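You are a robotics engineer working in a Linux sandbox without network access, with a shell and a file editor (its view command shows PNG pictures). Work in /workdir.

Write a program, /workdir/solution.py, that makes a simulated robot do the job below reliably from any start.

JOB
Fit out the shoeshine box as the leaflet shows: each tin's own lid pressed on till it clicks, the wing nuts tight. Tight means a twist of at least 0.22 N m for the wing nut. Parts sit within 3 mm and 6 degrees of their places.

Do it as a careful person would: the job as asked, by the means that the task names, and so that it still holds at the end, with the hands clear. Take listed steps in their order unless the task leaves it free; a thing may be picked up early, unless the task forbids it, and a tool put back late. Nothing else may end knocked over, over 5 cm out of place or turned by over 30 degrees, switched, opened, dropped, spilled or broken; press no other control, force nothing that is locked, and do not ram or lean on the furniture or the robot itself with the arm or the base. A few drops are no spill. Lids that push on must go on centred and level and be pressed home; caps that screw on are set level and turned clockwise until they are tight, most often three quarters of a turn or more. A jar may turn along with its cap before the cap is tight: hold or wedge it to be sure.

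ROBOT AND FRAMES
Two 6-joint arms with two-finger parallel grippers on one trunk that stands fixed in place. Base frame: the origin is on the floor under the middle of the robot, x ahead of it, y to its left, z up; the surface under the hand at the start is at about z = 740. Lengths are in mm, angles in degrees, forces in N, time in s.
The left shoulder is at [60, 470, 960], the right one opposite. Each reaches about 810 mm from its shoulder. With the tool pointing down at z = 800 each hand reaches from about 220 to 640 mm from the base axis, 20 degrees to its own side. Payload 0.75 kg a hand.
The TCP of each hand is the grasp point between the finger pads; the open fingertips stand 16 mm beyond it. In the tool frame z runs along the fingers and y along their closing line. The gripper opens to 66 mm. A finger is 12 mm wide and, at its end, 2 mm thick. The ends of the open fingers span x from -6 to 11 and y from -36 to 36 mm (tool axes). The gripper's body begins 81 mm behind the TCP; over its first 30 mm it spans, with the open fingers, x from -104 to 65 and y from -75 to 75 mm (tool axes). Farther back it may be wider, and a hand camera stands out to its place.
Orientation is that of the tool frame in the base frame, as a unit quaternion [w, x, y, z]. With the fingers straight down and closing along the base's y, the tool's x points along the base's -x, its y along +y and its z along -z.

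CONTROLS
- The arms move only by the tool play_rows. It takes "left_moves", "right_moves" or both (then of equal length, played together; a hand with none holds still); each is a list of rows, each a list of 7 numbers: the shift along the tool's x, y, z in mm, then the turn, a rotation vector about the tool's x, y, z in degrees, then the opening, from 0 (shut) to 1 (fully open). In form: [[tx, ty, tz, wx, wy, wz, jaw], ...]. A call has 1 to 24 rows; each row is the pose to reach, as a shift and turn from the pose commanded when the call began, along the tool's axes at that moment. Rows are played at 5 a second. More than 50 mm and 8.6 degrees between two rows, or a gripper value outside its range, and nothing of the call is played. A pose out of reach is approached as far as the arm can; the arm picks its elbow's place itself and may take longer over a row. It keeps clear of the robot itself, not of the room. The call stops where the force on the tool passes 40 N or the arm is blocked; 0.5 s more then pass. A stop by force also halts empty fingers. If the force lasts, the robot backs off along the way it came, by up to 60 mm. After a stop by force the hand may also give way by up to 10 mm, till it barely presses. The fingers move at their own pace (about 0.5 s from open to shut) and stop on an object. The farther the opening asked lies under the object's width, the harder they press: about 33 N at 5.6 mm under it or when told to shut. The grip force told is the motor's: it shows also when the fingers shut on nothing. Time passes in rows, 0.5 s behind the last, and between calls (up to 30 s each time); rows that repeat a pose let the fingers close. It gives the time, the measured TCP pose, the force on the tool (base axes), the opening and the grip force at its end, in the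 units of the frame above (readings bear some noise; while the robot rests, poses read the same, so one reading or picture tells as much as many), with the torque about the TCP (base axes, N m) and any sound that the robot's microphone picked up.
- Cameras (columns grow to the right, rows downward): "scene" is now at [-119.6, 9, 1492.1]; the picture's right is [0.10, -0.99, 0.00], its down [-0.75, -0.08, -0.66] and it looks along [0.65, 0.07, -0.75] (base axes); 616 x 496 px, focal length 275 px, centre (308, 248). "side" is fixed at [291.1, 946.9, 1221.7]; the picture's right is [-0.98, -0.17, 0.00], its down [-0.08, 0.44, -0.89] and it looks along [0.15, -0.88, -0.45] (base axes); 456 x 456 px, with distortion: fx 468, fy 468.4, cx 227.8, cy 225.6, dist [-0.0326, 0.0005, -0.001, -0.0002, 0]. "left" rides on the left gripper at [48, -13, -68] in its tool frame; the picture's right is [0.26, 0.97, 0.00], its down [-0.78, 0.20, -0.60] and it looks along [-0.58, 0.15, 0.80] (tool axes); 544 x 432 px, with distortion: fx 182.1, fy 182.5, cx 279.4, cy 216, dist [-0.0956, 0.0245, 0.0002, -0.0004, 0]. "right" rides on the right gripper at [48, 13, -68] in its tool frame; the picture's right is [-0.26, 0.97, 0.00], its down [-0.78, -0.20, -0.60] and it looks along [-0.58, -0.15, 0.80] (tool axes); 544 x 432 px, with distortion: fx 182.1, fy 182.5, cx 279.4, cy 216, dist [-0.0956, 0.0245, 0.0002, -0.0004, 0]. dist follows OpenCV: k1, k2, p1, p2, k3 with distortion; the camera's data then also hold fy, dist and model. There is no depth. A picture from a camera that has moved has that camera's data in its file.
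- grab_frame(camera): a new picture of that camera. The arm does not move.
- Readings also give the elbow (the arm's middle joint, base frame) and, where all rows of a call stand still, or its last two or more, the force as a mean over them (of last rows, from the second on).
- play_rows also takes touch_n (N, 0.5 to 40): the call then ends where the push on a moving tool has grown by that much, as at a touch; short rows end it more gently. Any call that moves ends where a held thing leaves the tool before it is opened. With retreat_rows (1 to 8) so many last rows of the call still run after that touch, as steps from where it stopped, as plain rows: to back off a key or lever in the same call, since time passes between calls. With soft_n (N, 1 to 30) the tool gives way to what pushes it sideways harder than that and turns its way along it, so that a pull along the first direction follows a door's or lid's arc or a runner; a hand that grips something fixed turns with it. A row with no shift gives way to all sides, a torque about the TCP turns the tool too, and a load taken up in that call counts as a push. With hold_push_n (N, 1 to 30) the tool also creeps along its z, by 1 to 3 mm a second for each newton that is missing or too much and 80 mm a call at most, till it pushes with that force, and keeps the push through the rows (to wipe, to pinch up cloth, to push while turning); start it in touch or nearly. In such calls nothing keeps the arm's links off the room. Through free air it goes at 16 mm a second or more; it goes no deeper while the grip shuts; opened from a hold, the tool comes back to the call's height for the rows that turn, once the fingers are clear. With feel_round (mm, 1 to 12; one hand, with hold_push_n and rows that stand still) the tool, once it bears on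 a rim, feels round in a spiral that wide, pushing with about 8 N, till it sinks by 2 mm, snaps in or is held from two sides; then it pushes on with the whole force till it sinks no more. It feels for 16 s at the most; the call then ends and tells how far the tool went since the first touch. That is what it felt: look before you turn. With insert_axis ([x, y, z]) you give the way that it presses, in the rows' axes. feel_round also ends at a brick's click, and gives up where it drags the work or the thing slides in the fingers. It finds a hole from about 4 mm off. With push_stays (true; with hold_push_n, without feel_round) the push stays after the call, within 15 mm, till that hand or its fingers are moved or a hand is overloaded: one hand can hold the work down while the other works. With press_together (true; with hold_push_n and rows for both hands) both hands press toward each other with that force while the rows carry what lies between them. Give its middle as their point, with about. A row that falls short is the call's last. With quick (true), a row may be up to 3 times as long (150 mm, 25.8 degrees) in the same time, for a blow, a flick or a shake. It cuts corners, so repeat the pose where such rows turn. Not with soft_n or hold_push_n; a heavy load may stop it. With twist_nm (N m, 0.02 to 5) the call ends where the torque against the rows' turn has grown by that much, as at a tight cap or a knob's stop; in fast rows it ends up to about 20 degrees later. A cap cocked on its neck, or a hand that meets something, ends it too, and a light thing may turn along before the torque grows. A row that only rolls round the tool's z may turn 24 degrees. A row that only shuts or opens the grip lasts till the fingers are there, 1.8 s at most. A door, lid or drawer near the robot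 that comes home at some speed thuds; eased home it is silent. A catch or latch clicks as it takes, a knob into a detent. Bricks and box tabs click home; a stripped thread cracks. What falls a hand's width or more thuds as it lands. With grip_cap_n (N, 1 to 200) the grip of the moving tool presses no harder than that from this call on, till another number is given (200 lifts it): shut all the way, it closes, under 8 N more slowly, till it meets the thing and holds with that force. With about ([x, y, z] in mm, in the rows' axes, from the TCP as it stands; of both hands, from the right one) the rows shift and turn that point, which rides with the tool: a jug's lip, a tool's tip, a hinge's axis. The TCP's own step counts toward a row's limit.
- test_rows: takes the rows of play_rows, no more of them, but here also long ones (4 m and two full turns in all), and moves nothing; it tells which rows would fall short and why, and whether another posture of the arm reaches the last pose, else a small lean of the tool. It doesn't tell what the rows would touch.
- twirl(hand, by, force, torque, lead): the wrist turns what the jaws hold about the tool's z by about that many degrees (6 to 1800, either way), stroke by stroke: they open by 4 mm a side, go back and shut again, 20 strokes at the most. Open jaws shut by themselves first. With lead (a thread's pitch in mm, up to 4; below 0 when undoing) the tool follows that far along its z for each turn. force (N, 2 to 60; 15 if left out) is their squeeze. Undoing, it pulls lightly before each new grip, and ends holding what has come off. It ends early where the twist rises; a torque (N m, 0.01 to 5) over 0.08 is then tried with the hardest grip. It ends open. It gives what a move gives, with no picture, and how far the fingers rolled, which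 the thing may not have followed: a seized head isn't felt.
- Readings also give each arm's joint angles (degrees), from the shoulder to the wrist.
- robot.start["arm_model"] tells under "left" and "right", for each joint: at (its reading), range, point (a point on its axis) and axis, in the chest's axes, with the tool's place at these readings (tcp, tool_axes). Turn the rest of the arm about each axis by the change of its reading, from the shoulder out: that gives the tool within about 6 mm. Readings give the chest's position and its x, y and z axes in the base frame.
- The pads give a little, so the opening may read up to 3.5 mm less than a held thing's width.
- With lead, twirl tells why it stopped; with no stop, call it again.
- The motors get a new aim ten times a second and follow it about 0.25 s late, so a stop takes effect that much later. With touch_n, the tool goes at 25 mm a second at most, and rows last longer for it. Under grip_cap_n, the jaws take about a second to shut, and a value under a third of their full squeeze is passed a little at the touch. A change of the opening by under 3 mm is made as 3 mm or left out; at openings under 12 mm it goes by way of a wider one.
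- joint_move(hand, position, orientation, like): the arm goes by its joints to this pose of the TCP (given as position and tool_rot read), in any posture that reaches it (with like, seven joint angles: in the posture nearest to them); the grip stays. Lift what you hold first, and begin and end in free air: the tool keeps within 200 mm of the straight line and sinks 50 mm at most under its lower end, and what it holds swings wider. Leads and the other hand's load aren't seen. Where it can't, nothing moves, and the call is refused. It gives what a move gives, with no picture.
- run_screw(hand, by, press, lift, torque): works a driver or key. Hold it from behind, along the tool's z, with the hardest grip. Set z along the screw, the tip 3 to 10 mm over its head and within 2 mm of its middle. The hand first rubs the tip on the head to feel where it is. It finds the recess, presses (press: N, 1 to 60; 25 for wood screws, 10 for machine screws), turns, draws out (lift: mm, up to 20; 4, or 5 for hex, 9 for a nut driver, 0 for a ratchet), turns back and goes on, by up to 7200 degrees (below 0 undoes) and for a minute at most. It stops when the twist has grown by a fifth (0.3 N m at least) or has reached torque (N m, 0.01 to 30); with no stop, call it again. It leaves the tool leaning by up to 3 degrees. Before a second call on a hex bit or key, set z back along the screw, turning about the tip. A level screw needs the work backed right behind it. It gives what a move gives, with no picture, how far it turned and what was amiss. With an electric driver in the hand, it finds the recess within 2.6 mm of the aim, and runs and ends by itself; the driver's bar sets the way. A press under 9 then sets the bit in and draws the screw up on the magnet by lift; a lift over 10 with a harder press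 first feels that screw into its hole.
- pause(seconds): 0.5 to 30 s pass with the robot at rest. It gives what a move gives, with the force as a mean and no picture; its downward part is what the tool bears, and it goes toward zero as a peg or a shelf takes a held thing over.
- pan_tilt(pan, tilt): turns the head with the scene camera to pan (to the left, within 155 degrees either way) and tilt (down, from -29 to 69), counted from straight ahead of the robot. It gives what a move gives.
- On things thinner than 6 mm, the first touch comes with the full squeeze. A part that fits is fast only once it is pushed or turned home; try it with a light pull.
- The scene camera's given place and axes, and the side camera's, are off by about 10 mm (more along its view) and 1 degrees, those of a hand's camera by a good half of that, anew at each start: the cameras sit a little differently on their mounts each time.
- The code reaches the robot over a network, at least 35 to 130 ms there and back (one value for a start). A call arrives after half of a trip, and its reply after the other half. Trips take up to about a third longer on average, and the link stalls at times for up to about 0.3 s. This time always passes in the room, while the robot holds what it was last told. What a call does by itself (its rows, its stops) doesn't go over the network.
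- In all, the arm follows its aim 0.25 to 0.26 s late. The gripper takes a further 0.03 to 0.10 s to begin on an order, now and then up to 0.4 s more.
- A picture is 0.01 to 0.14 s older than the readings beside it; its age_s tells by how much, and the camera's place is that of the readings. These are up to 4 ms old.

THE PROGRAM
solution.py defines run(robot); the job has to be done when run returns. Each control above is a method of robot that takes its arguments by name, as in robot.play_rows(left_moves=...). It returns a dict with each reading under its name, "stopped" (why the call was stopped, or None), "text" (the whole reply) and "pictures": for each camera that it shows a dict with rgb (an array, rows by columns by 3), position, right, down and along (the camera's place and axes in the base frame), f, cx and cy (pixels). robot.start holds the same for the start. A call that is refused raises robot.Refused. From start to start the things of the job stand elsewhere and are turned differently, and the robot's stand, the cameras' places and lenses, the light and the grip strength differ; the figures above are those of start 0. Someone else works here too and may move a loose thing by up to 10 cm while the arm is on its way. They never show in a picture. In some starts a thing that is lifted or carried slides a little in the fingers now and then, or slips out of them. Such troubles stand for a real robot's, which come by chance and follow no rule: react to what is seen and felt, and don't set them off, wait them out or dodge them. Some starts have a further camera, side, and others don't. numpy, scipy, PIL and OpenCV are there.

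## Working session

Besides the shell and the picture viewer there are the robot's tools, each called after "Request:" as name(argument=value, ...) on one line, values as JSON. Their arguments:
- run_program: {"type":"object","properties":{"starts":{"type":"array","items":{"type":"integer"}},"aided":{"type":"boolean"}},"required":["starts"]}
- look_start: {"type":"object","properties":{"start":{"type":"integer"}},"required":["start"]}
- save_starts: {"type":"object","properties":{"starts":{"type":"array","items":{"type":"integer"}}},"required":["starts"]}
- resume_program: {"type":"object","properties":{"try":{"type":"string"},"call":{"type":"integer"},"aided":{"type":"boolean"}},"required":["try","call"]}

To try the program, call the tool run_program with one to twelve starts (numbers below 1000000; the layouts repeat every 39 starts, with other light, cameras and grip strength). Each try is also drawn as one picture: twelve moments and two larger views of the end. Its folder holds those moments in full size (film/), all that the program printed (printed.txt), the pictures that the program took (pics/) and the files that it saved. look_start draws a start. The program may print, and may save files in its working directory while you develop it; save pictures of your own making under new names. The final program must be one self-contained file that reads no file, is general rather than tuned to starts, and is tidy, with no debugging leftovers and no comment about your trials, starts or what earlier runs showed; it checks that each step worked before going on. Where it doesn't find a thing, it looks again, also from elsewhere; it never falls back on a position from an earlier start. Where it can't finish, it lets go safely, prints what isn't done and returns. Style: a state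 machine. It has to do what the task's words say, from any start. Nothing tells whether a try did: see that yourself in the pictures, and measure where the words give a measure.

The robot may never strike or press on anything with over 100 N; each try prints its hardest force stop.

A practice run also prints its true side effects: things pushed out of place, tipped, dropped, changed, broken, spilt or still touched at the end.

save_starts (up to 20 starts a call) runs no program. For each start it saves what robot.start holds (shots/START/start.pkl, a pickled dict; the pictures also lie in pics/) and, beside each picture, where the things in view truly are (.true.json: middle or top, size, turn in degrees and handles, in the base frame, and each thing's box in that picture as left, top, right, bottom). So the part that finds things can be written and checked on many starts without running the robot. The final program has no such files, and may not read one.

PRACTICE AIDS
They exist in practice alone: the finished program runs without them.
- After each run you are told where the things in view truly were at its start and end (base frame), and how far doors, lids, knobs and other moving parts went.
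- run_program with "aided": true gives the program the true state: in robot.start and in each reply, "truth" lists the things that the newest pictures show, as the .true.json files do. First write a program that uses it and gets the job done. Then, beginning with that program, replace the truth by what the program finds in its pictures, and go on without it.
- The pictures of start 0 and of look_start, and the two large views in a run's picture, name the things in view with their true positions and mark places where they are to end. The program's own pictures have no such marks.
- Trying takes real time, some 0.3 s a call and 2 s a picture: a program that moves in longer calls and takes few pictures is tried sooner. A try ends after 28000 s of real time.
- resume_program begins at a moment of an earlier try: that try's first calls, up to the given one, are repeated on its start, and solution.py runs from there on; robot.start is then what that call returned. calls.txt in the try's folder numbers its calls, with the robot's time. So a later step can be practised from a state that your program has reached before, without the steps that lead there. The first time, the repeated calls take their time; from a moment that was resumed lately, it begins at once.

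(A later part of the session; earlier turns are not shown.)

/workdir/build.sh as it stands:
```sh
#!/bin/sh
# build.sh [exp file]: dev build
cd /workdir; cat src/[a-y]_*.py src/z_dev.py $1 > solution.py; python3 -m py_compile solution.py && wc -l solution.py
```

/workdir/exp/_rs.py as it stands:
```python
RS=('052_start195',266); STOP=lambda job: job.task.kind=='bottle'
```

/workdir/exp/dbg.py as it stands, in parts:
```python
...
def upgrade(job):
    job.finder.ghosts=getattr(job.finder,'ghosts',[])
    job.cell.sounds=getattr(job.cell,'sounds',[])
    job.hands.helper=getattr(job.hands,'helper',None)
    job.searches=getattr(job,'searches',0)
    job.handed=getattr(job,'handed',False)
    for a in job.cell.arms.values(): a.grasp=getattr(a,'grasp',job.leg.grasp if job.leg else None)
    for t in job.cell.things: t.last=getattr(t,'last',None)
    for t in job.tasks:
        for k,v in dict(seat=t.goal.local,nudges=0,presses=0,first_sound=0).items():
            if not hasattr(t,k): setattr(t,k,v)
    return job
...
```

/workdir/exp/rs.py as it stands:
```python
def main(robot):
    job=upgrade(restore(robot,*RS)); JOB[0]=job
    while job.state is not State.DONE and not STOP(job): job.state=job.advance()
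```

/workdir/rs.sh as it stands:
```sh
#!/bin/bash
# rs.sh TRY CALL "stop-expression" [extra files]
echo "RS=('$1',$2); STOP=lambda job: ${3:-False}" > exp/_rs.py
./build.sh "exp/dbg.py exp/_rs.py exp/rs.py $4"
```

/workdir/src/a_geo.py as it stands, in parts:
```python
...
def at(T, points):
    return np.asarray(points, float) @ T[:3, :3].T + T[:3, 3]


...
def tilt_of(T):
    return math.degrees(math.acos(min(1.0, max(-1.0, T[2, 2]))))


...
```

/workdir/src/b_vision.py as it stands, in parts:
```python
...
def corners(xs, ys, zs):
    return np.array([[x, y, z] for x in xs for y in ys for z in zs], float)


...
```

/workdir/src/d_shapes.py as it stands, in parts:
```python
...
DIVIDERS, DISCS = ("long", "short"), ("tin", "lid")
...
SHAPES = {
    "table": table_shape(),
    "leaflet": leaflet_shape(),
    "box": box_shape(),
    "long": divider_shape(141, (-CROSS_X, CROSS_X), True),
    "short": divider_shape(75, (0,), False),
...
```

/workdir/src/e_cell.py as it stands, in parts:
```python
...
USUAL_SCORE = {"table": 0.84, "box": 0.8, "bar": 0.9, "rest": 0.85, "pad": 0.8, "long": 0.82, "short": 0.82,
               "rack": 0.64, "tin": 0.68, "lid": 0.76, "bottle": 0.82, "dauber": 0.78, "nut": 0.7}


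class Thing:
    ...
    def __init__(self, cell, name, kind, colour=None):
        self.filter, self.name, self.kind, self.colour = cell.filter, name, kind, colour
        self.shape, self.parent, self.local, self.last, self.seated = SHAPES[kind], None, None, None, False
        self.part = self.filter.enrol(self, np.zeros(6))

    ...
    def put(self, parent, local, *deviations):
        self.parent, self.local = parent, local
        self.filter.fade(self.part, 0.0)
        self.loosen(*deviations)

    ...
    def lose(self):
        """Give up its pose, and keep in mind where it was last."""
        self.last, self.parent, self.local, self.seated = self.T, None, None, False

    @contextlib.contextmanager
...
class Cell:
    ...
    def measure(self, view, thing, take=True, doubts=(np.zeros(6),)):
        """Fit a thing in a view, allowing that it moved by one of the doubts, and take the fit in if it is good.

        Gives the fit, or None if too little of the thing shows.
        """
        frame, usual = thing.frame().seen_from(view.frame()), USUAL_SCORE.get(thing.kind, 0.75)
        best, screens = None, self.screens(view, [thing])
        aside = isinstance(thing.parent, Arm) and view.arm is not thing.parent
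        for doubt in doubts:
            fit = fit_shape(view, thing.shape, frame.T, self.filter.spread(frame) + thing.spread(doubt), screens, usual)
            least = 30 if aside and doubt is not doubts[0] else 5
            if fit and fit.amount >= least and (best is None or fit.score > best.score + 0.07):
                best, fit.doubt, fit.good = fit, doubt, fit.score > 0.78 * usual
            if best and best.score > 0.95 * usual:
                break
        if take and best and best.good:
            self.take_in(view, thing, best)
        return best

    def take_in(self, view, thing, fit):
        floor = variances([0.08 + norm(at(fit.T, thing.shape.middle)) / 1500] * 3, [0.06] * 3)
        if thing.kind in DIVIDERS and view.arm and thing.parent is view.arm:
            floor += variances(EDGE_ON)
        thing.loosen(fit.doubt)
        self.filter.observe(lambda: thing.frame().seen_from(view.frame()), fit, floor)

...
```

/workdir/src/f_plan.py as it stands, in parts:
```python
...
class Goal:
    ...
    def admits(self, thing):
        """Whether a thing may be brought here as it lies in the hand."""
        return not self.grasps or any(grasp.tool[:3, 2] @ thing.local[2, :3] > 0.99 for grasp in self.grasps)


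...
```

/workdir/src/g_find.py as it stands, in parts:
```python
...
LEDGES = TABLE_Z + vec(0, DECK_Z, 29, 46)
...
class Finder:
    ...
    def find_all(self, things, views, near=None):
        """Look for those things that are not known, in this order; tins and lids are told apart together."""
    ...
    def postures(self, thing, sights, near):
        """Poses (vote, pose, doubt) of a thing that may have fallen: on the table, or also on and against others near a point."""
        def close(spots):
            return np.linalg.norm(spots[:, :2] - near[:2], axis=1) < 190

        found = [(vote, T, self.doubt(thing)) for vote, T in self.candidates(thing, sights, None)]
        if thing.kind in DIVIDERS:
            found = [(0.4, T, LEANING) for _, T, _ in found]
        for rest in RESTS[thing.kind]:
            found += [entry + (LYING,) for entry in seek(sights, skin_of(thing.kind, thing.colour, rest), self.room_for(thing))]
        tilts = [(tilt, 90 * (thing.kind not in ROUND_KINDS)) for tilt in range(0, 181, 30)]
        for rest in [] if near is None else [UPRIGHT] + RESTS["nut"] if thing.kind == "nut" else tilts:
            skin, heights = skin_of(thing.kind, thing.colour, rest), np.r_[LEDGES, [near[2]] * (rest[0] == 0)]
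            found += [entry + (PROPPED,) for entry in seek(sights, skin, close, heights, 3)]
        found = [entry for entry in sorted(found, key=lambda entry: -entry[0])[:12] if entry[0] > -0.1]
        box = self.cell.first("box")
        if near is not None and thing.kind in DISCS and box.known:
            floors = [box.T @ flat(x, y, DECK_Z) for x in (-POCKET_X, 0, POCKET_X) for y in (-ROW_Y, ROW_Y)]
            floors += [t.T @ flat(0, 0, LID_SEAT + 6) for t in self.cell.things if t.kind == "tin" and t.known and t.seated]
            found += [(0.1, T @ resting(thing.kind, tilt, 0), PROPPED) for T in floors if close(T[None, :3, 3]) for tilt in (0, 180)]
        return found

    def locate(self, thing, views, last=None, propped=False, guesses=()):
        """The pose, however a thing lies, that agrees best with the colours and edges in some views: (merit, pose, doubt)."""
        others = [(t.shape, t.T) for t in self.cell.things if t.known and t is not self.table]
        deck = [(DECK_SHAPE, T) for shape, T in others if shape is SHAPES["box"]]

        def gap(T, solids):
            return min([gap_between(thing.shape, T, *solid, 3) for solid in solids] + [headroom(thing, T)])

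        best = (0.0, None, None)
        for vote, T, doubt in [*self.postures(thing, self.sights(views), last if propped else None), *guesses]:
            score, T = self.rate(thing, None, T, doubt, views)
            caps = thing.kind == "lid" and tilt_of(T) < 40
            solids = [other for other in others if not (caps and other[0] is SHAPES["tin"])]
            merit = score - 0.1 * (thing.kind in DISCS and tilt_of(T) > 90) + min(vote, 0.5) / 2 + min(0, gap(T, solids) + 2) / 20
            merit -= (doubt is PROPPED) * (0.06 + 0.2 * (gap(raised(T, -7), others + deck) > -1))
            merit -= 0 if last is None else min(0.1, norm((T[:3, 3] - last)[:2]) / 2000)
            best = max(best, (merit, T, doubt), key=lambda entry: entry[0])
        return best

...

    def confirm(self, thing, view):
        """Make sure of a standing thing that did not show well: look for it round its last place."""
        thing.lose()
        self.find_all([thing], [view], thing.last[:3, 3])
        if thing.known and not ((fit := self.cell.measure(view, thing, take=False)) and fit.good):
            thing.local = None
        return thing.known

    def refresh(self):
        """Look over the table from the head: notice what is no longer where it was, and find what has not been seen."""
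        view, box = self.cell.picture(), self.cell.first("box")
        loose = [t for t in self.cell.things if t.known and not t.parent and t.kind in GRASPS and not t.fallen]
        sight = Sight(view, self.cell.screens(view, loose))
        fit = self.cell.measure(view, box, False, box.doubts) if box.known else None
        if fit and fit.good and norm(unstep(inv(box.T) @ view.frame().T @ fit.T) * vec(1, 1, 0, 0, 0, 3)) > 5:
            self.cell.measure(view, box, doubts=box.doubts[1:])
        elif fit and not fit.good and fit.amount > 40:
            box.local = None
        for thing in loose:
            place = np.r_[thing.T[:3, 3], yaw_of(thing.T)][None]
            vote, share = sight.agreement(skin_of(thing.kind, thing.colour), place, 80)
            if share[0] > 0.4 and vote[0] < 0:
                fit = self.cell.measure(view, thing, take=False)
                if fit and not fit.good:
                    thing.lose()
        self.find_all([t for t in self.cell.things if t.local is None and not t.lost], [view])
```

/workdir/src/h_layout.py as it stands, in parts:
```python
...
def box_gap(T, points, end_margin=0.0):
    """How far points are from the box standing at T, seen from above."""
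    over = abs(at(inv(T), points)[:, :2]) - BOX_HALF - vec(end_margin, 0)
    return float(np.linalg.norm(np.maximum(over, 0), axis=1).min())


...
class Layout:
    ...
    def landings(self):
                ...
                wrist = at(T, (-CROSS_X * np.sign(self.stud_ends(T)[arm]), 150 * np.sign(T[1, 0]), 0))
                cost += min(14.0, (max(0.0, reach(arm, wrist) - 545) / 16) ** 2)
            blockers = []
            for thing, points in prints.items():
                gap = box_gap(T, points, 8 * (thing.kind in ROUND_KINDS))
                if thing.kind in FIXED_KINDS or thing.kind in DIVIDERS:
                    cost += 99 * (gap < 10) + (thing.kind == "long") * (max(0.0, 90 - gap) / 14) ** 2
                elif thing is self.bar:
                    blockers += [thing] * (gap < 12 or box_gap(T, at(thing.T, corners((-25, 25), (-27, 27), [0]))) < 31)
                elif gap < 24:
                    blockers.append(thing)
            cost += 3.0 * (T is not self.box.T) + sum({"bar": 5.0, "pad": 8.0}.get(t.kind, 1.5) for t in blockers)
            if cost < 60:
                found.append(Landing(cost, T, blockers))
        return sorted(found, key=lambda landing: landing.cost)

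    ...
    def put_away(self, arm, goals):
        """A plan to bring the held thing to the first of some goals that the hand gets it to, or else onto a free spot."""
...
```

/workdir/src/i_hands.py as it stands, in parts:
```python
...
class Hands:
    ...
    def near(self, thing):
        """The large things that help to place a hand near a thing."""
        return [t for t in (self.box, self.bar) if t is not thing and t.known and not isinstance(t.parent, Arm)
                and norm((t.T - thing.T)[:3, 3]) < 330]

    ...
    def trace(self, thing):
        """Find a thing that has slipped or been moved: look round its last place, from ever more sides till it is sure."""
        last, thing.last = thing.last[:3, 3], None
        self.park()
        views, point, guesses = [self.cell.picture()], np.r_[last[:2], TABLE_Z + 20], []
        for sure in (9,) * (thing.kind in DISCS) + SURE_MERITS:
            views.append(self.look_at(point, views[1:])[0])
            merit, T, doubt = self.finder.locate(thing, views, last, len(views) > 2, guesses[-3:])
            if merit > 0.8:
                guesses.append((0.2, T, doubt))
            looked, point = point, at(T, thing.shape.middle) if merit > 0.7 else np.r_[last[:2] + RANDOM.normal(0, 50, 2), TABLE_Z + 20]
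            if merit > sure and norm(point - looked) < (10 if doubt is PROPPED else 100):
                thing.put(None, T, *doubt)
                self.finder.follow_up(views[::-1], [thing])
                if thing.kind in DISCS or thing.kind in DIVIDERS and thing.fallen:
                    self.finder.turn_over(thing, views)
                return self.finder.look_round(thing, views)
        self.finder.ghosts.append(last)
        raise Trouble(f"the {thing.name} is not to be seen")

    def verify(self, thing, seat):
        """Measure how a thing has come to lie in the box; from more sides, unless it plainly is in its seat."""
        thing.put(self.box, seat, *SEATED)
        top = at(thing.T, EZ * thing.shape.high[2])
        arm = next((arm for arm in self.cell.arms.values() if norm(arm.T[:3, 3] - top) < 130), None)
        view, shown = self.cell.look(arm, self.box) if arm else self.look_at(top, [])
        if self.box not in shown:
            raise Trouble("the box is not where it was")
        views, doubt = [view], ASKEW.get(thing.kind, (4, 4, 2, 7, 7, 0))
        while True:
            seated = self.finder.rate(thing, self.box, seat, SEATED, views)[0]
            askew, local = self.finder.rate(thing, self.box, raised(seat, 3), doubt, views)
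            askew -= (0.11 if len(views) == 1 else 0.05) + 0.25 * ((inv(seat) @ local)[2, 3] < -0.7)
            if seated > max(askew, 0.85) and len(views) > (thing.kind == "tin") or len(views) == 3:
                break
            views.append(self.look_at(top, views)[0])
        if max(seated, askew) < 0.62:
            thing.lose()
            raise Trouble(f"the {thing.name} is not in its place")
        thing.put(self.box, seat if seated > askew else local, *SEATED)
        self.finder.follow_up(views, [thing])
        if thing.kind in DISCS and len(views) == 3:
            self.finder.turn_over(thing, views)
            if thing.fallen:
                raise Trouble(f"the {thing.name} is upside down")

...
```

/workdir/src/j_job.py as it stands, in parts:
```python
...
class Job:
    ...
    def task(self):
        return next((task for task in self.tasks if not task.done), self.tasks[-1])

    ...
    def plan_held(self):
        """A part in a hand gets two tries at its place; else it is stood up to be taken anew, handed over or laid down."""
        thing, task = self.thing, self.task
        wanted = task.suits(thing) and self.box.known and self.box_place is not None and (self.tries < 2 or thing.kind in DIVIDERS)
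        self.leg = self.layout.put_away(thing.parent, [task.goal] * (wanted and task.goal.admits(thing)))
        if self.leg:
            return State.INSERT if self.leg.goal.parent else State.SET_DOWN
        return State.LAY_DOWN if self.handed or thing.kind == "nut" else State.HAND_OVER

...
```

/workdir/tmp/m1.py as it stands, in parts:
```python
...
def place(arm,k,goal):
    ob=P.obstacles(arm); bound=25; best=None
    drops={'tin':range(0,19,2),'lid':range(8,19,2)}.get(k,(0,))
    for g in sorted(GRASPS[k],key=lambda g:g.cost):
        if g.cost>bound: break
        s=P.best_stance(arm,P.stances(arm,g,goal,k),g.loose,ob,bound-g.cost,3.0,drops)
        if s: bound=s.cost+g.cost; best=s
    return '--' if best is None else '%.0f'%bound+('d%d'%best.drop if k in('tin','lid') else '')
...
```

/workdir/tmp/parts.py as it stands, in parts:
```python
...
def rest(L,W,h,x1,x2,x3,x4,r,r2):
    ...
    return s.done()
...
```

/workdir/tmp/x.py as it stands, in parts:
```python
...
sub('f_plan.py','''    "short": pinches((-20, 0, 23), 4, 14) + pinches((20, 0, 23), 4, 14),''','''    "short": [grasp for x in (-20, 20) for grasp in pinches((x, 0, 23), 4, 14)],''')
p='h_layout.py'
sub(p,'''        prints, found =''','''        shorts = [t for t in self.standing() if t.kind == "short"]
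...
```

```bash
cd /workdir && cat src/f_plan.py
```

```text
# ---------------------------------------------------------------- choosing grasps and ways

SHUT = 0.0
HAND_MARGIN, ARM_MARGIN, TRAVEL_MARGIN = 2.0, 15.0, 14.0


def leaning(heading, lean):
    """The tool pointing down, then swung by lean about its closing line toward the heading."""
    return rz(heading) @ ry(-lean) @ DOWN


class Grasp(collections.namedtuple("Grasp", "tool width wide loose cost", defaults=[SHUT] * 4)):
    """A pose of the tool in a thing's frame, with the thing's width there and the openings to come and to go."""


def lifted(tool, height):
    """The tool drawn back upward, square to its closing line."""
    return shifted(tool, height * unit(EZ - tool[:3, 1] * tool[2, 1]))


def pinches(point, width, play, cost=0.0, most=45, rise=0.0, cant=0.0, yaw=0.0, slack=3.0):
    """Grasps at a point of an upright thing, with the tool swung about its closing line by up to most."""
    return [Grasp(pose(point, rx(cant)) @ pose(EZ * rise * abs(lean), leaning(yaw, lean)) @ pose(-PINCH), width,
                  min(FULL_OPENING, width + play), width + slack, cost + min((lean / 22) ** 2, 2 + abs(lean) / 15))
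            for lean in range(-most, most + 1, 5)]


def wing_pinches(rest):
    """Grasps of a lying nut by the tips of its wings, with the fingertips on the ground."""
    lying = resting("nut", *rest)
    grasps = [grasp._replace(tool=shifted(grasp.tool, 4.4 * EX * grasp.tool[0, 2])) for yaw in (0, 180)
              for grasp in pinches((at(lying, EZ * 14.5)[0], 0, 2.2), 35.5, 16, most=25, rise=0.08, yaw=yaw)]
    return [grasp._replace(tool=inv(lying) @ grasp.tool, cost=20 * (grasp.tool[0, 2] + 0.36) ** 2 + 2 * (grasp.tool[0, 0] < 0)) for grasp in grasps]


GRASPS = {
    "long": [grasp for x in (0, -25, 25) for z, cost in ((23, 0), (28, 8)) for grasp in pinches((x, 0, z), 4, 14, cost + abs(x) / 15)],
    "short": [grasp for x in (-20, 20) for z, cost in ((23, 0), (28, 8)) for grasp in pinches((x, 0, z), 4, 14, cost)],
    "tin": pinches((0, 0, 18), 53.6, 13, slack=3.8),
    "lid": pinches((0, 0, 4.2), 57.6, 12, rise=0.04),
    "bottle": pinches((0, 0, 70), 27.5, 20, most=60, slack=5),
    "dauber": pinches((0, 0, 64), 21, 24, most=60, slack=10),
    "bar": pinches((0, 0, 6.5), 54, 12),
    "nut": [grasp for yaw in (0, -15, 15, -30, 30) for grasp in pinches((0, 0, 4), 16.5, 14, (yaw / 15) ** 2, rise=0.055, yaw=yaw)],
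    "pad": [grasp for x in (0, -25, 25, -45, 45)
            for z, cant in ((17, 0), (19.5, 0), (17, -7), (17, 7), (14, -14), (14, 14), (14, -22), (14, 22), (14, -30), (14, 30))
            for grasp in pinches((x, 0, z), 56, 10, (z > 17) + 0.42 * abs(cant) + (x / 22) ** 2, cant=cant)],
}
RESCUES = {
    **{kind: [grasp for x in xs for yaw in (0, 180)
              for grasp in pinches((x, -0.2, 18), 36, 16, cost=abs(x) / 30, most=35, rise=0.07, cant=90, yaw=yaw)]
       for kind, xs in (("long", (-70, 70, -110, 110)), ("short", (-45, 45, -60, 60)))},
    "tin": pinches((0, 0, 6), 55.3, 12, cant=180) + pinches((0, 3, 7), 55.3, 12, cant=90, yaw=90) + pinches((0, 3, 7), 55.3, 12, cant=90, yaw=-90),
    "lid": pinches((0, 0, 6), 57.6, 12, rise=0.04, cant=180),
    "bottle": [grasp for yaw in (-90, 90) for grasp in pinches((0, 4, 38), 38.6, 20, cant=90, yaw=yaw, slack=5)],
    "dauber": [grasp for y, cant, yaw in ((2.5, 90, -90), (2.5, 90, 90), (0, 180, 0))
               for grasp in pinches((0, y, 40), 11.2, 20, cant=cant, yaw=yaw, slack=10)],
    "bar": [grasp for x in (-70, 70) for yaw in (0, 180) for grasp in pinches((x, 0, 8), 16, 16, cant=90, yaw=yaw)],
    "nut": [grasp for rest in RESTS["nut"] for grasp in wing_pinches(rest)],
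    "pad": [grasp for x in (-25, 25) for yaw in (0, 180) for grasp in
            pinches((x, 0, 18), 56, 10, cant=180, yaw=yaw) + pinches((x, 0, 18), 12.5, 16, cant=90, yaw=yaw)],
}
TWINS = {kind: [flat(0, 0, 0, yaw) for yaw in range(0, 360, 5 if kind in ROUND_KINDS else 180)] for kind in GRASPS}
Stance = collections.namedtuple("Stance", "cost twin tool drop", defaults=[0])
Plan = collections.namedtuple("Plan", "cost arm grasp pick place goal")
Shove = collections.namedtuple("Shove", "arm tool stroke")
MEETING_ROOM = ((330, -120, 920), (520, 120, 1060))


class Goal:
    """Where a thing is to go: a pose on the table or in another thing, and the heights it may be let go from."""

    def __init__(self, parent, local, drops=(0,), grasps=None):
        self.parent, self.local, self.drops, self.grasps = parent, local, drops, grasps

    @property
    def T(self):
        return self.parent.T @ self.local if self.parent else self.local

    def admits(self, thing):
        """Whether a thing may be brought here as it lies in the hand."""
        return not self.grasps or any(grasp.tool[:3, 2] @ thing.local[2, :3] > 0.99 for grasp in self.grasps)


def headroom(thing, T):
    """How high a thing at T is over the table."""
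    return at(T, thing.shape.points)[:, 2].min() - TABLE_Z


def strain(q):
    """How awkward a posture is: near the end of the reach, of a joint's range, or with a straight wrist."""
    short = vec(58 - q[2], 35 - q[4], q[4] - 105, abs(q[5]) - 135, abs(q[3]) - 70) / vec(9, 10, 6, 14, 20)
    return float((np.maximum(short, 0) ** 2).sum())


def slowly(path):
    """The way on from the first of some joint readings, in steps a third as long."""
    return [a + (b - a) * share / 3 for a, b in zip(path, path[1:]) for share in (1, 2, 3)]


class Planner:
    """Finds grasps and ways on which an arm and its load touch nothing."""

    def __init__(self, cell):
        self.cell = cell

    def obstacles(self, arm, but=(), other_arm=True):
        found = [(t.shape, t.T, 0.0) for t in self.cell.things if t.known and t.parent is not arm and t not in but]
        found += [(shape, T, 8.0) for shape, T in self.cell.other(arm).bodies() if other_arm]
        return found + [(TRUNK_SHAPE, np.eye(4), 10.0)]

    @staticmethod
    def clearance(arm, q, opening, obstacles, enough, load=None):
        """The least gap, up to enough, between the arm at the readings q and the table or an obstacle."""
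        bodies = [body + (margin,) for body, margin in zip(arm.bodies(q, opening), (0, HAND_MARGIN, ARM_MARGIN))]
        if load:
            bodies.append((load.shape, bodies[0][1] @ load.local, 0))
        for shape, T, margin in bodies:
            enough = min(enough, (shape.points @ T[2, :3]).min() + T[2, 3] - TABLE_Z - margin + 2 * (margin == 0))
            for other, place, more in obstacles:
                if enough < 0:
                    return enough
                enough = gap_between(shape, T, other, place, enough + margin + more) - margin - more
        return enough

    @staticmethod
    def stances(arm, grasp, place, twins):
        """The twins of a thing at place with which the arm reaches a grasp and above it, the easiest first."""
        found = []
        for twin in twins:
            tool = place @ twin @ grasp.tool
            q = arm.joints(tool) if tool[2, 2] < -0.4 else None
            above = None if q is None else arm.joints(raised(tool, 60 if tool[2, 3] < TABLE_Z + 140 else 30))
            if above is not None and abs(above - q).max() < 60:
                found.append(Stance(max(strain(q), strain(above)), twin, tool))
        return sorted(found, key=lambda stance: stance.cost)

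    def best_stance(self, arm, stances, opening, obstacles, bound, wanted, drops=(0,)):
        """Of some stances the cheapest under bound, counting gaps under wanted and the height to let go from."""
        best = None
        for stance in stances:
            for drop in drops:
                cost, q = stance.cost + 0.6 * (drop - drops[0]), arm.joints(raised(stance.tool, drop))
                if cost >= bound or q is None:
                    break
                gap = self.clearance(arm, q, opening, obstacles, wanted)
                for height in (25, 50):
                    above = arm.joints(lifted(stance.tool, drop + height))
                    if gap > 0.3 and above is not None:
                        gap = self.clearance(arm, above, opening, obstacles, gap)
                cost += 8 * (1 - gap / wanted) ** 2
                if gap > 0.3 and cost < bound:
                    bound, best = cost, Stance(cost, stance.twin, stance.tool, drop)
                if gap < -0.6 * (drops[-1] - drop) - 3:
                    break
        return best

    def placing(self, arm, thing, grasp, goal, bound=25.0):
        """The best stance to let a thing go at a goal."""
        stances = self.stances(arm, grasp, goal.T, TWINS["tin" if thing.kind == "nut" else thing.kind]) if bound > 0 else []
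        return self.best_stance(arm, stances, grasp.loose, self.obstacles(arm, [thing]), bound, 3.0, goal.drops)

    def choose(self, arm, thing, goal=None, bound=25.0):
        """The best way to take a thing and bring it to a goal, or just to take it; or None."""
        obstacles, best = self.obstacles(arm, [thing]), None
        grasps = goal and goal.grasps or GRASPS[thing.kind]
        if thing.fallen:
            grasps = RESCUES[thing.kind] + grasps * bool(goal)
        for grasp in sorted(grasps, key=lambda g: g.cost):
            if thing.kind in DISCS and headroom(thing, thing.T) > 3:
                grasp = grasp._replace(wide=grasp.loose + 2)
            picks = self.stances(arm, grasp, thing.T, TWINS[thing.kind]) if grasp.cost < bound else []
            if not picks:
                continue
            cost, place = grasp.cost, None
            if goal is not None:
                place = self.placing(arm, thing, grasp, goal, bound - cost - picks[0].cost)
                if place is None:
                    continue
                cost += place.cost
            pick = self.best_stance(arm, picks, grasp.wide, obstacles, bound - cost, 4.0)
            if pick is not None:
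                bound = cost + pick.cost
                best = Plan(bound, arm, grasp, pick, place, goal)
        return best

    def takeovers(self, giver, taker, thing, goal):
        """Grasps for one hand on a thing that the other holds, as (cost, grasp, twin), the best for a goal first."""
        hold, found = inv(thing.local), []
        for grasp in GRASPS[thing.kind]:
            place = goal and self.placing(taker, thing, grasp, goal)
            for twin in TWINS[thing.kind][::3 if thing.kind in ROUND_KINDS else 1]:
                tool = twin @ grasp.tool
                if -0.97 < tool[:3, 2] @ hold[:3, 2] < 0.7:
                    gap = min(gap_between(a, hold, b, tool, 14) for a in (fingers_shape(round(giver.width + 8)), HAND_SHAPE)
                              for b in (fingers_shape(round(grasp.wide)), HAND_SHAPE))
                    found += [(grasp.cost + (place.cost if place else 15) - gap / 2, grasp, twin)] * (gap > 5)
        return sorted(found, key=lambda entry: entry[0])

    def meeting(self, thing, goal):
        """A plan for the other hand to take the held thing over in the air; its goal is the thing's pose there. Or None."""
        giver, taker, hold, plans = thing.parent, self.cell.other(thing.parent), inv(thing.local), []
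        for cost, grasp, twin in self.takeovers(giver, taker, thing, goal)[:20]:
            tool = twin @ grasp.tool
            axes = (tool[:3, 2] + hold[:3, 2], tool[:3, 2] - hold[:3, 2])
            level = Rotation.align_vectors((-EZ, SIDE[taker.hand] * EY), [unit(axis) for axis in axes])[0].as_matrix()
            for _ in range(60):
                T = pose(RANDOM.uniform(*MEETING_ROOM), turn(RANDOM.normal(0, 18, 3)) @ level) @ pose(-thing.shape.middle)
                qs = [arm.joints(T @ part @ pose((0, 0, -back))) for arm, part in ((giver, hold), (taker, tool)) for back in (0, 60)]
                if not any(q is None for q in qs):
                    plans.append(Plan(cost + max(map(strain, qs)), taker, grasp, Stance(0, twin, T @ tool), None, Goal(None, T)))
        for plan in sorted(plans, key=lambda plan: plan.cost)[:200]:
            q, still = giver.joints(plan.goal.T @ hold), self.obstacles(giver)
            forearm = giver.bodies(q)[2] + (8.0,)
            if (self.clearance(giver, q, giver.width, still, 21, thing) > 20 and
                    self.clearance(taker, taker.joints(plan.pick.tool), plan.grasp.wide, self.obstacles(taker, [thing], False) + [forearm], 16) > 15):
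                return plan
        return None

    def bedding(self, arm):
        """A tool pose that lays the held thing on a free spot, handy to take again; a nut so that it tips onto its foot."""
        thing, found = arm.held, []
        for x, y, heading, lean in RANDOM.uniform((300, -550, -180, -55), (650, 550, 180, 55), (8000, 4)):
            tool = pose(R=leaning(heading, lean))
            T = tool @ thing.local
            middle, lowest = at(T, thing.shape.middle), at(T, thing.shape.points)[:, 2].min()
            tool = shifted(tool, vec(x - middle[0], y - middle[1], TABLE_Z - lowest))
            q = arm.joints(raised(tool, 4))
            if q is not None and arm.joints(raised(tool, 60)) is not None:
                cost = (middle[2] - lowest) / 2 + 2 * T[:3, 2] @ unit(tool[:3, 3] - SHOULDER[arm.hand])
                found.append((strain(q) + (tilt_of(T) / 4 - 20 if thing.kind == "nut" and tilt_of(T) < 38 else cost), tool, q))
        obstacles = [(shape, T, more + 20 * (shape is not SHAPES["table"])) for shape, T, more in self.obstacles(arm)]
        free = (entry for entry in sorted(found, key=lambda entry: entry[0]) if self.clearance(arm, entry[2], arm.grasp.wide, obstacles, 5, thing) > 4)

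        def effort(entry):
            with thing.imagined(None, entry[1] @ thing.local):
                plan = self.choose(arm, thing) if thing.fallen else None
                return entry[0] + (plan.cost if plan else 20 * thing.fallen)
        return min(itertools.islice(free, 10), key=effort, default=(0, None))[1]

    def poke(self, arm, point, obstacles, bound=25.0):
        """The best stance for the shut fingertips at a point (base frame), or None."""
        best = None
        for lean in sorted(range(-55, 56, 5), key=abs):
            tip = vec(2.4 - 5 * np.sign(lean), 0, 16)
            grasp = Grasp(pose(R=leaning(0, lean)) @ pose(-tip), cost=(lean / 15) ** 2)
            stances = [stance._replace(cost=stance.cost + grasp.cost)
                       for stance in self.stances(arm, grasp, pose(point), TWINS["tin"][::2] if grasp.cost < bound else ())]
            best = self.best_stance(arm, stances, SHUT, obstacles, bound, 4.0) or best
            bound = best.cost if best else bound
        return best

    def shove(self, thing, way):
        """How the shut fingertips best push a thing along way, or None. A round one may be pushed aslant."""
        points, best, bound = at(thing.T, thing.shape.points), None, 30.0
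        moved = [thing] + [t for t in self.cell.things if t.kind == "tin" and thing.kind == "lid"]
        swings = (0, -20, 20, -40, 40, -60, 60) if thing.parent else (0,)
        for swing, room, arm in itertools.product(swings, (7, 11, 17), self.cell.arms.values()):
            back, heading, cost = rz(swing) @ unit(-way), rz(swing / 2) @ unit(way), (swing / 20) ** 2 + room / 10
            along = np.where(abs((points - thing.middle) @ np.cross(back, EZ)) < 10, (points - thing.middle) @ back, 0)
            start = np.r_[(thing.middle + back * (along.max() + room))[:2], max(TABLE_Z + 0.5, points[along > along.max() - 6, 2].max() - 7)]
            obstacles = self.obstacles(arm) + [(shape, shifted(T, -heading * (room + norm(way)) * share), more)
                                               for shape, T, more in self.obstacles(arm, moved) for share in (0.5, 1)]
            if stance := self.poke(arm, start, obstacles, bound - cost):
                strokes = (heading * length for length in np.arange(norm(way), norm(way) + 25))
                stroke = next((stroke for stroke in strokes if gap_between(
                    fingers_shape(0), shifted(stance.tool, stroke), thing.shape, shifted(thing.T, way), 1) < 0.5), None)
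                if stroke is not None and arm.joints(shifted(stance.tool, stroke)) is not None:
                    best, bound = Shove(arm, stance.tool, stroke + 3 * heading), cost + stance.cost
        return best

    def vantage(self, point, eyes):
        """An empty hand and a free pose from which it sees a point well, from another side than these eyes did."""
        working = [(shape, T) for arm in self.cell.arms.values() if arm.held for shape, T in arm.bodies()]
        screens = [(shape, inv(T)) for shape, T in working + [(t.shape, t.T) for t in self.cell.things if t.known]
                   if shape.distance(at(inv(T), point)[None], 1) > 0.5]
        lowest = TABLE_Z + max([min(2 * t.shape.radius, 100) + 25 for t in self.cell.things if not t.known] + [0])
        found = []
        for arm in [arm for arm in self.cell.arms.values() if not arm.held]:
            away = point - SHOULDER[arm.hand]
            obstacles = self.obstacles(arm) + [(shape, raised(T, by), 0.0) for shape, T in working for by in (-50, 50)]
            for heading, lean, roll, far in RANDOM.uniform((-90, -30, -90, 60), (90, 70, 90, 220), (250, 4)):
                T = pose(point, leaning(math.degrees(math.atan2(away[1], away[0])) + heading, lean) @ rz(roll)) @ pose((-15, 0, -far))
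                q, eye = arm.joints(T), at(T, arm.camera.local[:3, 3])
                if q is not None and T[2, 3] > lowest:
                    hidden = any(shape.hides(at(back, eye), at(back, point)[None], 2)[0] for shape, back in screens)
                    alike = max([unit(eye - point) @ unit(other - point) - 0.7 for other in eyes] + [0])
                    found.append((strain(q) + far / 30 + 5 * hidden + 25 * alike - 2 * unit(eye - point)[2], arm, T, q, obstacles))
        for _, arm, T, q, obstacles in sorted(found, key=lambda entry: entry[0]):
            if self.clearance(arm, q, FULL_OPENING, obstacles, 21) > 20:
                return arm, T
        raise Trouble("no hand gets a look there")

    def sweep(self, arm, start, end):
        """Joint readings from start to end, so close that each step fits in a row."""
        poses = [arm.tool_at(start + (end - start) * share) for share in np.linspace(0, 1, 9)]
        steps = [unstep(inv(a) @ b) for a, b in zip(poses, poses[1:])]
        count = math.ceil(8 * max(max(norm(d[:3]) / 32, norm(d[3:]) / 5.8) for d in steps) + 1e-6)
        return [start + (end - start) * (k + 1) / count for k in range(count)]

    def way(self, arm, T, opening, room=TRAVEL_MARGIN):
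        """A free path to the tool pose T: up as far as needed, across, and down. None if there is none."""
        obstacles, load, ends = self.obstacles(arm), arm.held, (arm.T, T)
        gaps = [self.clearance(arm, q, opening, obstacles, room, load) for q in (arm.q, arm.joints(T))]

        def free(q):
            here = arm.tool_at(q)
            margin = min(room, *(gap - 2 + room / 120 * norm(unstep(inv(end) @ here) * vec(1, 1, 1, 2, 2, 2))
                                 for gap, end in zip(gaps, ends)))
            return self.clearance(arm, q, opening, obstacles, margin + 1, load) > margin

        def leg(end, height, freedom):
            rise = max(0.0, height - end[2, 3])
            inward = unit((SHOULDER[arm.hand] - end[:3, 3]) * vec(1, 1, 0))
            off = unit(EZ + freedom * vec(*RANDOM.normal(0, 0.8, 2), 0)) * RANDOM.uniform(10, 70)
            bend = shifted(end, off if freedom else EZ * rise)
            aside = freedom * (inward * RANDOM.uniform(0, 120) + vec(*RANDOM.normal(0, 25, 2), 0))
            swing = freedom * (np.cross(EZ, inward) * RANDOM.uniform(0, 20) + EZ * RANDOM.normal(0, 15))
            top = pose(bend[:3, 3] + EZ * max(0.0, height - bend[2, 3]) + aside, turn(swing) @ end[:3, :3])
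            parts = [arm.line(bend, 24, end) if rise or freedom else [], arm.line(top, 24, bend) if freedom else []]
            if None not in parts and all(free(q) for q in (parts[0] + parts[1])[::-1]):
                return [arm.joints(end)] + parts[0] + parts[1]
            return None

        for freedom, tries in ((0, 1), (0.5, 4), (1, 8)):
            for height in np.repeat(np.arange(min(end[2, 3] for end in ends), TABLE_Z + 360, 25), tries):
                up = leg(ends[0], height, freedom * RANDOM.integers(2))
                down = up and leg(ends[1], height, freedom * RANDOM.integers(2))
                across = down and self.sweep(arm, arm.q if len(up) == 1 else up[-1], down[-1])
                if across and all(free(across[k]) for k in RANDOM.permutation(len(across))):
                    return up[1:] + across + down[-2::-1]
        return self.way(arm, T, opening, room / 2) if room > 5 else None

    def travel(self, arm, T, opening=None):
        """Go to T by a free way. Out of a tight place and into one the hand moves slowly; the fingers move in between."""
        opening, obstacles = arm.opening if opening is None else opening, self.obstacles(arm)
        if opening < arm.width - 3 and not arm.held and self.clearance(arm, arm.q, opening, obstacles, 3) > 2:
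            arm.grip(opening)
        widest = max(opening, arm.width)
        path = None if arm.joints(T) is None else self.way(arm, T, widest)
        if path is None:
            raise Trouble(f"the {arm.hand} arm has no free way")
        path = [arm.q] + path
        roomy = [k for k, q in enumerate(path) if self.clearance(arm, q, widest, obstacles, 8, arm.held) > 7] or [0]
        first, last = roomy[0], roomy[-1]
        arm.follow(slowly(path[:first + 1]))
        arm.follow(path[first + 1:last + 1] or [path[last]], opening)
        arm.follow(slowly(path[last:]))
```

```bash
cd /workdir && sed -n 66,84p src/h_layout.py && cat > tmp/e1.py <<'EOF'
from tmp.ed import *
sub('e_cell','''               "rack": 0.64, "tin": 0.68, "lid": 0.76, "bottle": 0.82, "dauber": 0.78, "nut": 0.7}
''','''               "rack": 0.64, "tin": 0.68, "lid": 0.76, "bottle": 0.82, "dauber": 0.78, "nut": 0.7}
GOOD_SHARE = {"tin": 0.66}
''')
sub('e_cell','fit.score > 0.78 * usual','fit.score > GOOD_SHARE.get(thing.kind, 0.78) * usual')
sub('e_cell','''        self.shape, self.parent, self.local, self.last, self.seated = SHAPES[kind], None, None, None, False
''','''        self.shape, self.parent, self.local, self.last = SHAPES[kind], None, None, None
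        self.seated = self.dropped = False
''')
sub('e_cell','''        self.last, self.parent, self.local, self.seated = self.T, None, None, False
''','''        self.dropped = self.dropped or isinstance(self.parent, Arm)
        self.last, self.parent, self.local, self.seated = self.T, None, None, False
''')
sub('f_plan','''                    found += [(grasp.cost + (place.cost if place else 15) - gap / 2, grasp, twin)] * (gap > 5)
''','''                    if gap > 5:
                        found.append((grasp.cost + (place.cost if place else 15) - gap / 2, grasp, twin))
''')
sub('h_layout','''                    blockers += [thing] * (gap < 12 or box_gap(T, at(thing.T, corners((-25, 25), (-27, 27), [0]))) < 31)
''','''                    if gap < 12 or box_gap(T, at(thing.T, corners((-25, 25), (-27, 27), [0]))) < 31:
                        blockers.append(thing)
''')
sub('g_find','''np.r_[LEDGES, [near[2]] * (rest[0] == 0)]''','''LEDGES if rest[0] else np.r_[LEDGES, near[2]]''')
sub('j_job','''        self.leg = self.layout.put_away(thing.parent, [task.goal] * (wanted and task.goal.admits(thing)))
''','''        self.leg = self.layout.put_away(thing.parent, [task.goal] if wanted and task.goal.admits(thing) else [])
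''')
sub('i_hands','''        if thing.kind in DISCS and len(views) == 3:
''','''        if thing.kind in DISCS and thing.dropped and len(views) == 3:
''')
sub('i_hands','''                if thing.kind in DISCS or thing.kind in DIVIDERS and thing.fallen:
''','''                if thing.kind in DISCS and thing.dropped or thing.kind in DIVIDERS and thing.fallen:
''')
sub('g_find','''            merit -= 0 if last is None''','''            merit -= 0.3 * (thing.kind in DISCS and tilt_of(T) > 90 and not thing.dropped)
            merit -= 0 if last is None''')
sub('exp/dbg.py',"    for t in job.cell.things: t.last=getattr(t,'last',None)\n","    for t in job.cell.things: t.last=getattr(t,'last',None); t.dropped=getattr(t,'dropped',False)\n")
EOF
./py tmp/e1.py; grep -n "RESTS" src/d_*.py; grep -v " look " runs/061_start255/trace.txt | tail -30; grep -v " look " runs/061_start257/trace.txt | tail -20
```

```text
            cost = sum((max(0.0, r - 510) / 30) ** 2 for r in reaches) + (wrap(yaw_of(T) - 90, 180) / 15) ** 2
            cost += ((T[1, 3] - 5) / 50) ** 2 + (max(0.0, T[0, 3] - 440) / (25 if across > 0 else 45)) ** 2
            if len(shorts) == 2:
                arm = min(self.arms, key=lambda arm: reach(arm, shorts[0].T[:3, 3]))
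                wrist = at(T, (-CROSS_X * np.sign(self.stud_ends(T)[arm]), 150 * np.sign(T[1, 0]), 0))
                cost += min(14.0, (max(0.0, reach(arm, wrist) - 545) / 16) ** 2)
            blockers = []
            for thing, points in prints.items():
                gap = box_gap(T, points, 8 * (thing.kind in ROUND_KINDS))
                if thing.kind in FIXED_KINDS or thing.kind in DIVIDERS:
                    cost += 99 * (gap < 10) + (thing.kind == "long") * (max(0.0, 90 - gap) / 14) ** 2
                elif thing is self.bar:
                    blockers += [thing] * (gap < 12 or box_gap(T, at(thing.T, corners((-25, 25), (-27, 27), [0]))) < 31)
                elif gap < 24:
                    blockers.append(thing)
            cost += 3.0 * (T is not self.box.T) + sum({"bar": 5.0, "pad": 8.0}.get(t.kind, 1.5) for t in blockers)
            if cost < 60:
                found.append(Landing(cost, T, blockers))
        return sorted(found, key=lambda landing: landing.cost)
src/d_skins.py:36:RESTS = {"long": [(90, 90)], "short": [(90, 90)], "tin": [(180, 0), (90, 0)], "lid": [(180, 0)], "bottle": [(90, 0)],
== [572-572] t1037 cpu0 PLAN -> TRACE 
[576]   locate neutral lid 2 merit 0.70 (458.0 -449.1 745.1) tilt 180 yaw 0 (3, 3, 0.7, 2, 2, 5) cpu 1 true [([396.0, -36.0, 764.0], 0)]
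Traceback (most recent call last):
  File "solution.py", line 3421, in g
    try: return f(self)
                ~^^^^^^
  File "solution.py", line 3024, in trace
    self.hands.trace(thing)
    ~~~~~~~~~~~~~~~~^^^^^^^
  File "solution.py", line 2659, in trace
    guesses += [(0.2, T, doubt)] * (merit > 0.8)
               ~~~~~~~~~~~~~~~~~~^~~~~~~~~~~~~~~
TypeError: can't multiply sequence by non-int of type 'numpy.bool'

>>> TRACE: can't multiply sequence by non-int of type 'numpy.bool'
== [572-576] t1059 cpu1 TRACE -> RECOVER 
== [576-576] t1059 cpu0 RECOVER -> LOOK_OVER 
[579]   refind [('neutral lid', False)]
== [576-579] t1067 cpu1 LOOK_OVER -> PLAN missing ['neutral lid']
== [579-579] t1067 cpu0 PLAN -> SEARCH 
[606]   refind [('neutral lid', False)]
[606]   locate neutral lid 13 merit 0.39 (590.0 -567.0 745.1) tilt 180 yaw 0 (3, 3, 0.7, 2, 2, 5) cpu 15 true [([396.0, -36.0, 764.0], 0)]
>>> SEARCH: a part is missing
== [579-606] t1108 cpu22 SEARCH -> RECOVER missing ['neutral lid']
== [606-606] t1108 cpu0 RECOVER -> LOOK_OVER 
== [606-607] t1108 cpu0 LOOK_OVER -> PLAN missing ['neutral lid']
== [607-607] t1108 cpu0 PLAN -> FINISH 
>>> not done: neutral lid, blue bottle, dauber, dauber, red bottle, bar, nut, nut, pad
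== [607-607] t1108 cpu0 FINISH -> DONE 
>>> calls 608 real 1505 cpu 313
  File "solution.py", line 2659, in trace
    guesses += [(0.2, T, doubt)] * (merit > 0.8)
               ~~~~~~~~~~~~~~~~~~^~~~~~~~~~~~~~~
TypeError: can't multiply sequence by non-int of type 'numpy.bool'

>>> TRACE: can't multiply sequence by non-int of type 'numpy.bool'
== [317-320] t576 cpu3 TRACE -> RECOVER 
== [320-320] t576 cpu0 RECOVER -> LOOK_OVER 
[322]   refind [('neutral tin', '(300.5 372.0)')]
== [320-322] t582 cpu1 LOOK_OVER -> PLAN 
== [322-322] t582 cpu6 PLAN -> APPROACH neutral tin at (300.5 372.0 740.0) -> box left cost 6.4 lean 15 drop 8
[324]   refind [('neutral tin', False)]
>>> APPROACH: the neutral tin is not where it was
== [322-324] t591 cpu1 APPROACH -> RECOVER 
== [324-324] t591 cpu0 RECOVER -> LOOK_OVER 
== [324-326] t595 cpu0 LOOK_OVER -> PLAN missing ['neutral tin']
== [326-326] t595 cpu0 PLAN -> FINISH 
>>> not done: neutral tin, black lid, brown lid, neutral lid, blue bottle, dauber, dauber, red bottle, bar, nut, nut, pad
== [326-326] t595 cpu0 FINISH -> DONE 
>>> calls 327 real 919 cpu 144
```

```bash
cd /workdir && cat > tmp/e1.py <<'EOF'
from tmp.ed import *
cut('g_find','    def confirm(self, thing, view):','    def refresh(self):','''    def confirm(self, thing, view):
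        """Make sure of a standing thing that did not show well: look for it round its last place, or go by faint edges there."""
        faint = self.cell.measure(view, thing, False, thing.doubts)
        thing.lose()
        self.find_all([thing], [view], thing.last[:3, 3])
        if thing.known and not ((fit := self.cell.measure(view, thing, take=False)) and fit.good):
            thing.local = None
        if not thing.known and faint and faint.amount > 40 and faint.score > 0.64 * USUAL_SCORE[thing.kind]:
            thing.put(None, thing.last, faint.doubt)
            self.cell.take_in(view, thing, faint)
        return thing.known

''')
EOF
./py tmp/e1.py; grep -n "def variances" -A5 src/*.py; grep -v " look " runs/061_start250/trace.txt | grep -n "RECOVER\|Trace\|>>>" | head; grep -v " look " runs/061_start254/trace.txt | grep  "RECOVER\|Trace\|>>>" | head -5;  grep -v " look " runs/061_start252/trace.txt | grep  "RECOVER\|Trace\|>>>" | head; grep -v " look " runs/061_start257/trace.txt | grep "RECOVER\|Trace\|>>>" | head -5; ls runs/061_start250; cat src/z_dev.py
```

```text
src/c_filter.py:14:def variances(*deviations):
src/c_filter.py-15-    return np.diag(np.square(np.hstack(deviations).astype(float)))
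src/c_filter.py-16-
src/c_filter.py-17-
src/c_filter.py-18-class Frame:
src/c_filter.py-19-    """A pose with its slope: how it moves, in its own axes, with the filter's state."""
60:>>> INSERT: a move was cut short: stopped in row 9 (left hand): the held thing left the tool; the commanded pose is now the measured one
61:== [320-321] t557 cpu1 INSERT -> RECOVER 
62:== [321-321] t557 cpu0 RECOVER -> LOOK_OVER 
66:Traceback (most recent call last):
78:>>> TRACE: can't multiply sequence by non-int of type 'numpy.bool'
79:== [323-326] t566 cpu3 TRACE -> RECOVER 
80:== [326-326] t566 cpu0 RECOVER -> LOOK_OVER 
86:>>> SEARCH: a part is missing
87:== [328-355] t612 cpu30 SEARCH -> RECOVER missing ['neutral tin']
88:== [355-355] t612 cpu0 RECOVER -> LOOK_OVER 
>>> INSERT: a move was cut short: stopped in row 8 (right hand): the held thing left the tool; the commanded pose is now the measured one
== [711-712] t1172 cpu0 INSERT -> RECOVER 
== [712-712] t1172 cpu0 RECOVER -> LOOK_OVER 
Traceback (most recent call last):
>>> TRACE: can't multiply sequence by non-int of type 'numpy.bool'
>>> INSERT: a move was cut short: stopped in row 4 (left hand): the held thing left the tool; the commanded pose is now the measured one
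== [606-607] t992 cpu0 INSERT -> RECOVER 
== [607-607] t992 cpu0 RECOVER -> LOOK_OVER 
Traceback (most recent call last):
>>> TRACE: can't multiply sequence by non-int of type 'numpy.bool'
== [609-612] t1000 cpu11 TRACE -> RECOVER 
== [612-612] t1000 cpu0 RECOVER -> LOOK_OVER 
>>> the box is fitted out
>>> calls 1004 real 1883 cpu 204
>>> APPROACH: the neutral tin is not where it was
== [286-288] t501 cpu1 APPROACH -> RECOVER 
== [288-288] t501 cpu0 RECOVER -> LOOK_OVER 
Traceback (most recent call last):
>>> TRACE: can't multiply sequence by non-int of type 'numpy.bool'
calls.txt
ck_0029.pkl
ck_0053.pkl
ck_0076.pkl
ck_0085.pkl
ck_0110.pkl
ck_0114.pkl
ck_0123.pkl
ck_0158.pkl
ck_0171.pkl
ck_0198.pkl
ck_0202.pkl
ck_0212.pkl
ck_0243.pkl
ck_0247.pkl
ck_0255.pkl
ck_0270.pkl
ck_0276.pkl
ck_0287.pkl
ck_0305.pkl
ck_0312.pkl
ck_0320.pkl
ck_0321.pkl
ck_0323.pkl
ck_0326.pkl
ck_0328.pkl
ck_0355.pkl
ck_0356.pkl
ck_0359.pkl
ck_0361.pkl
ck_0388.pkl
ck_0390.pkl
ck_0392.pkl
ck_0395.pkl
ck_0397.pkl
ck_0424.pkl
ck_0425.pkl
ck_0428.pkl
ck_0430.pkl
ck_0457.pkl
ck_0458.pkl
film
film.png
items.pkl
log.pkl
pics
printed.txt
solution.py
trace.txt


# ================================================================ DEV ONLY
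import pickle, time, traceback, os, glob, sys
LOG = []
np.set_printoptions(precision=2, suppress=True, linewidth=200)
def _strip(o):
    o = dict(o)
    if 'pictures' in o: o['pictures'] = {k: {a: b for a, b in v.items() if a != 'rgb'} for k, v in o['pictures'].items() if k != 'side'}
    return o
class Rec:
    def __init__(s, r):
        s._r = r; s.start = dict(r.start); s.Refused = r.Refused; LOG.append(('start', {}, _strip(r.start))); s.seen = {}; s.last_truth = []; s.clock = 0; s.note(r.start)
    def note(s, o):
        if o.get('truth'): s.last_truth = o['truth']
        if 'clock' in o: s.clock = o['clock']
    def __getattr__(s, n):
        f = getattr(s._r, n)
        def g(**k):
            o = f(**k); LOG.append((n, k, _strip(o))); s.note(o)
            extra = [l for l in o['text'].split('\n') if l and not l.startswith(('clock', 'left_', 'right_', 'chest', 'head pan', 'left joints allow', 'right joints allow', 'taken', 'stops so far'))]
            if o.get('stopped') or extra: say('   !!', n, o.get('stopped'), extra)
            return o
        return g
BASE = [0]
TRACE = []
def note(*a):
    if not TRACE: TRACE.append(open('trace.txt', 'w'))
    _print(*a, file=TRACE[0], flush=True)
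_print = print
def print(*a, **k):
    _print('[%d]' % (BASE[0] + len(LOG) - 1), *a, **k); note('>>>', *a)
def say(*a): note('[%d]' % (BASE[0] + len(LOG) - 1), *a)
class _P(pickle.Pickler):
    def persistent_id(s, o):
        if o is Shove or o is Stance or o is Plan or o is Haul or o is Landing: return 'class ' + o.__name__
        if isinstance(o, State): return 'state ' + o.name
        if isinstance(o, Rec): return 'robot'
        if isinstance(o, type) and globals().get(o.__name__) is o and o.__module__ == __name__: return 'class ' + o.__name__
        if isinstance(o, Shape):
            for k, v in SHAPES.items():
                if v is o: return 'shape ' + k
class _U(pickle.Unpickler):
    def persistent_load(s, i):
        return s.robot if i == 'robot' else State[i[6:]] if i.startswith('state') else globals()[i[6:]] if i.startswith('class') else SHAPES[i[6:]]
def keep(state, label=''):
    n = BASE[0] + len(LOG) - 1
    with open('ck_%04d.pkl' % n, 'wb') as f: _P(f).dump(state)
    if label: say('checkpoint', label)
def restore(robot, tryname, n):
    BASE[0] = n
    u = _U(open('/workdir/runs/%s/ck_%04d.pkl' % (tryname, n), 'rb')); u.robot = robot
    return u.load()
def run(robot):
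    t = time.time(); c = time.process_time()
    try: main(Rec(robot))
    except BaseException: traceback.print_exc(file=sys.stdout)
    finally:
        print('calls', len(LOG), 'real %.0f cpu %.0f' % (time.time() - t, time.process_time() - c))
        pickle.dump(LOG, open('log.pkl', 'wb')); pickle.dump((BASE[0], ITEMS), open('items.pkl', 'wb'))
def kind_of(n):
    for w in ('box', 'long', 'short', 'lid', 'tin', 'bottle', 'dauber', 'bar', 'pad', 'nut'):
        if w in n: return w
def tpose(t): return flat(t['centre'][0], t['centre'][1], t['foot_top_z'][0], t['yaw'])
ITEMS = []
_measure = Cell.measure
def _logged(self, view, thing, *a, **k):
    fr = thing.frame().seen_from(view.frame())
    item = dict(call=view.call, name=thing.name, kind=thing.kind, T0=fr.T, spread=self.filter.spread(fr), cam=view.frame().T, held=isinstance(thing.parent, Arm),
                arm=view.arm and (view.arm.width, inv(view.frame().T) @ view.arm.T), others=[(t.kind, inv(view.frame().T) @ t.T) for t in self.things if t.known and t is not thing])
    f = _measure(self, view, thing, *a, **k)
    item.update(T=f and f.T, score=f and f.score); ITEMS.append(item)
    return f
Cell.measure = _logged
_picture = Cell.picture
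def _numbered(self, *a, **k):
    v = _picture(self, *a, **k); v.call = BASE[0] + len(LOG) - 1; return v
Cell.picture = _numbered
```

```bash
cd /workdir && ./rs.sh 061_start250 321 "job.tasks[7].done"
```

```text
3441 solution.py
```

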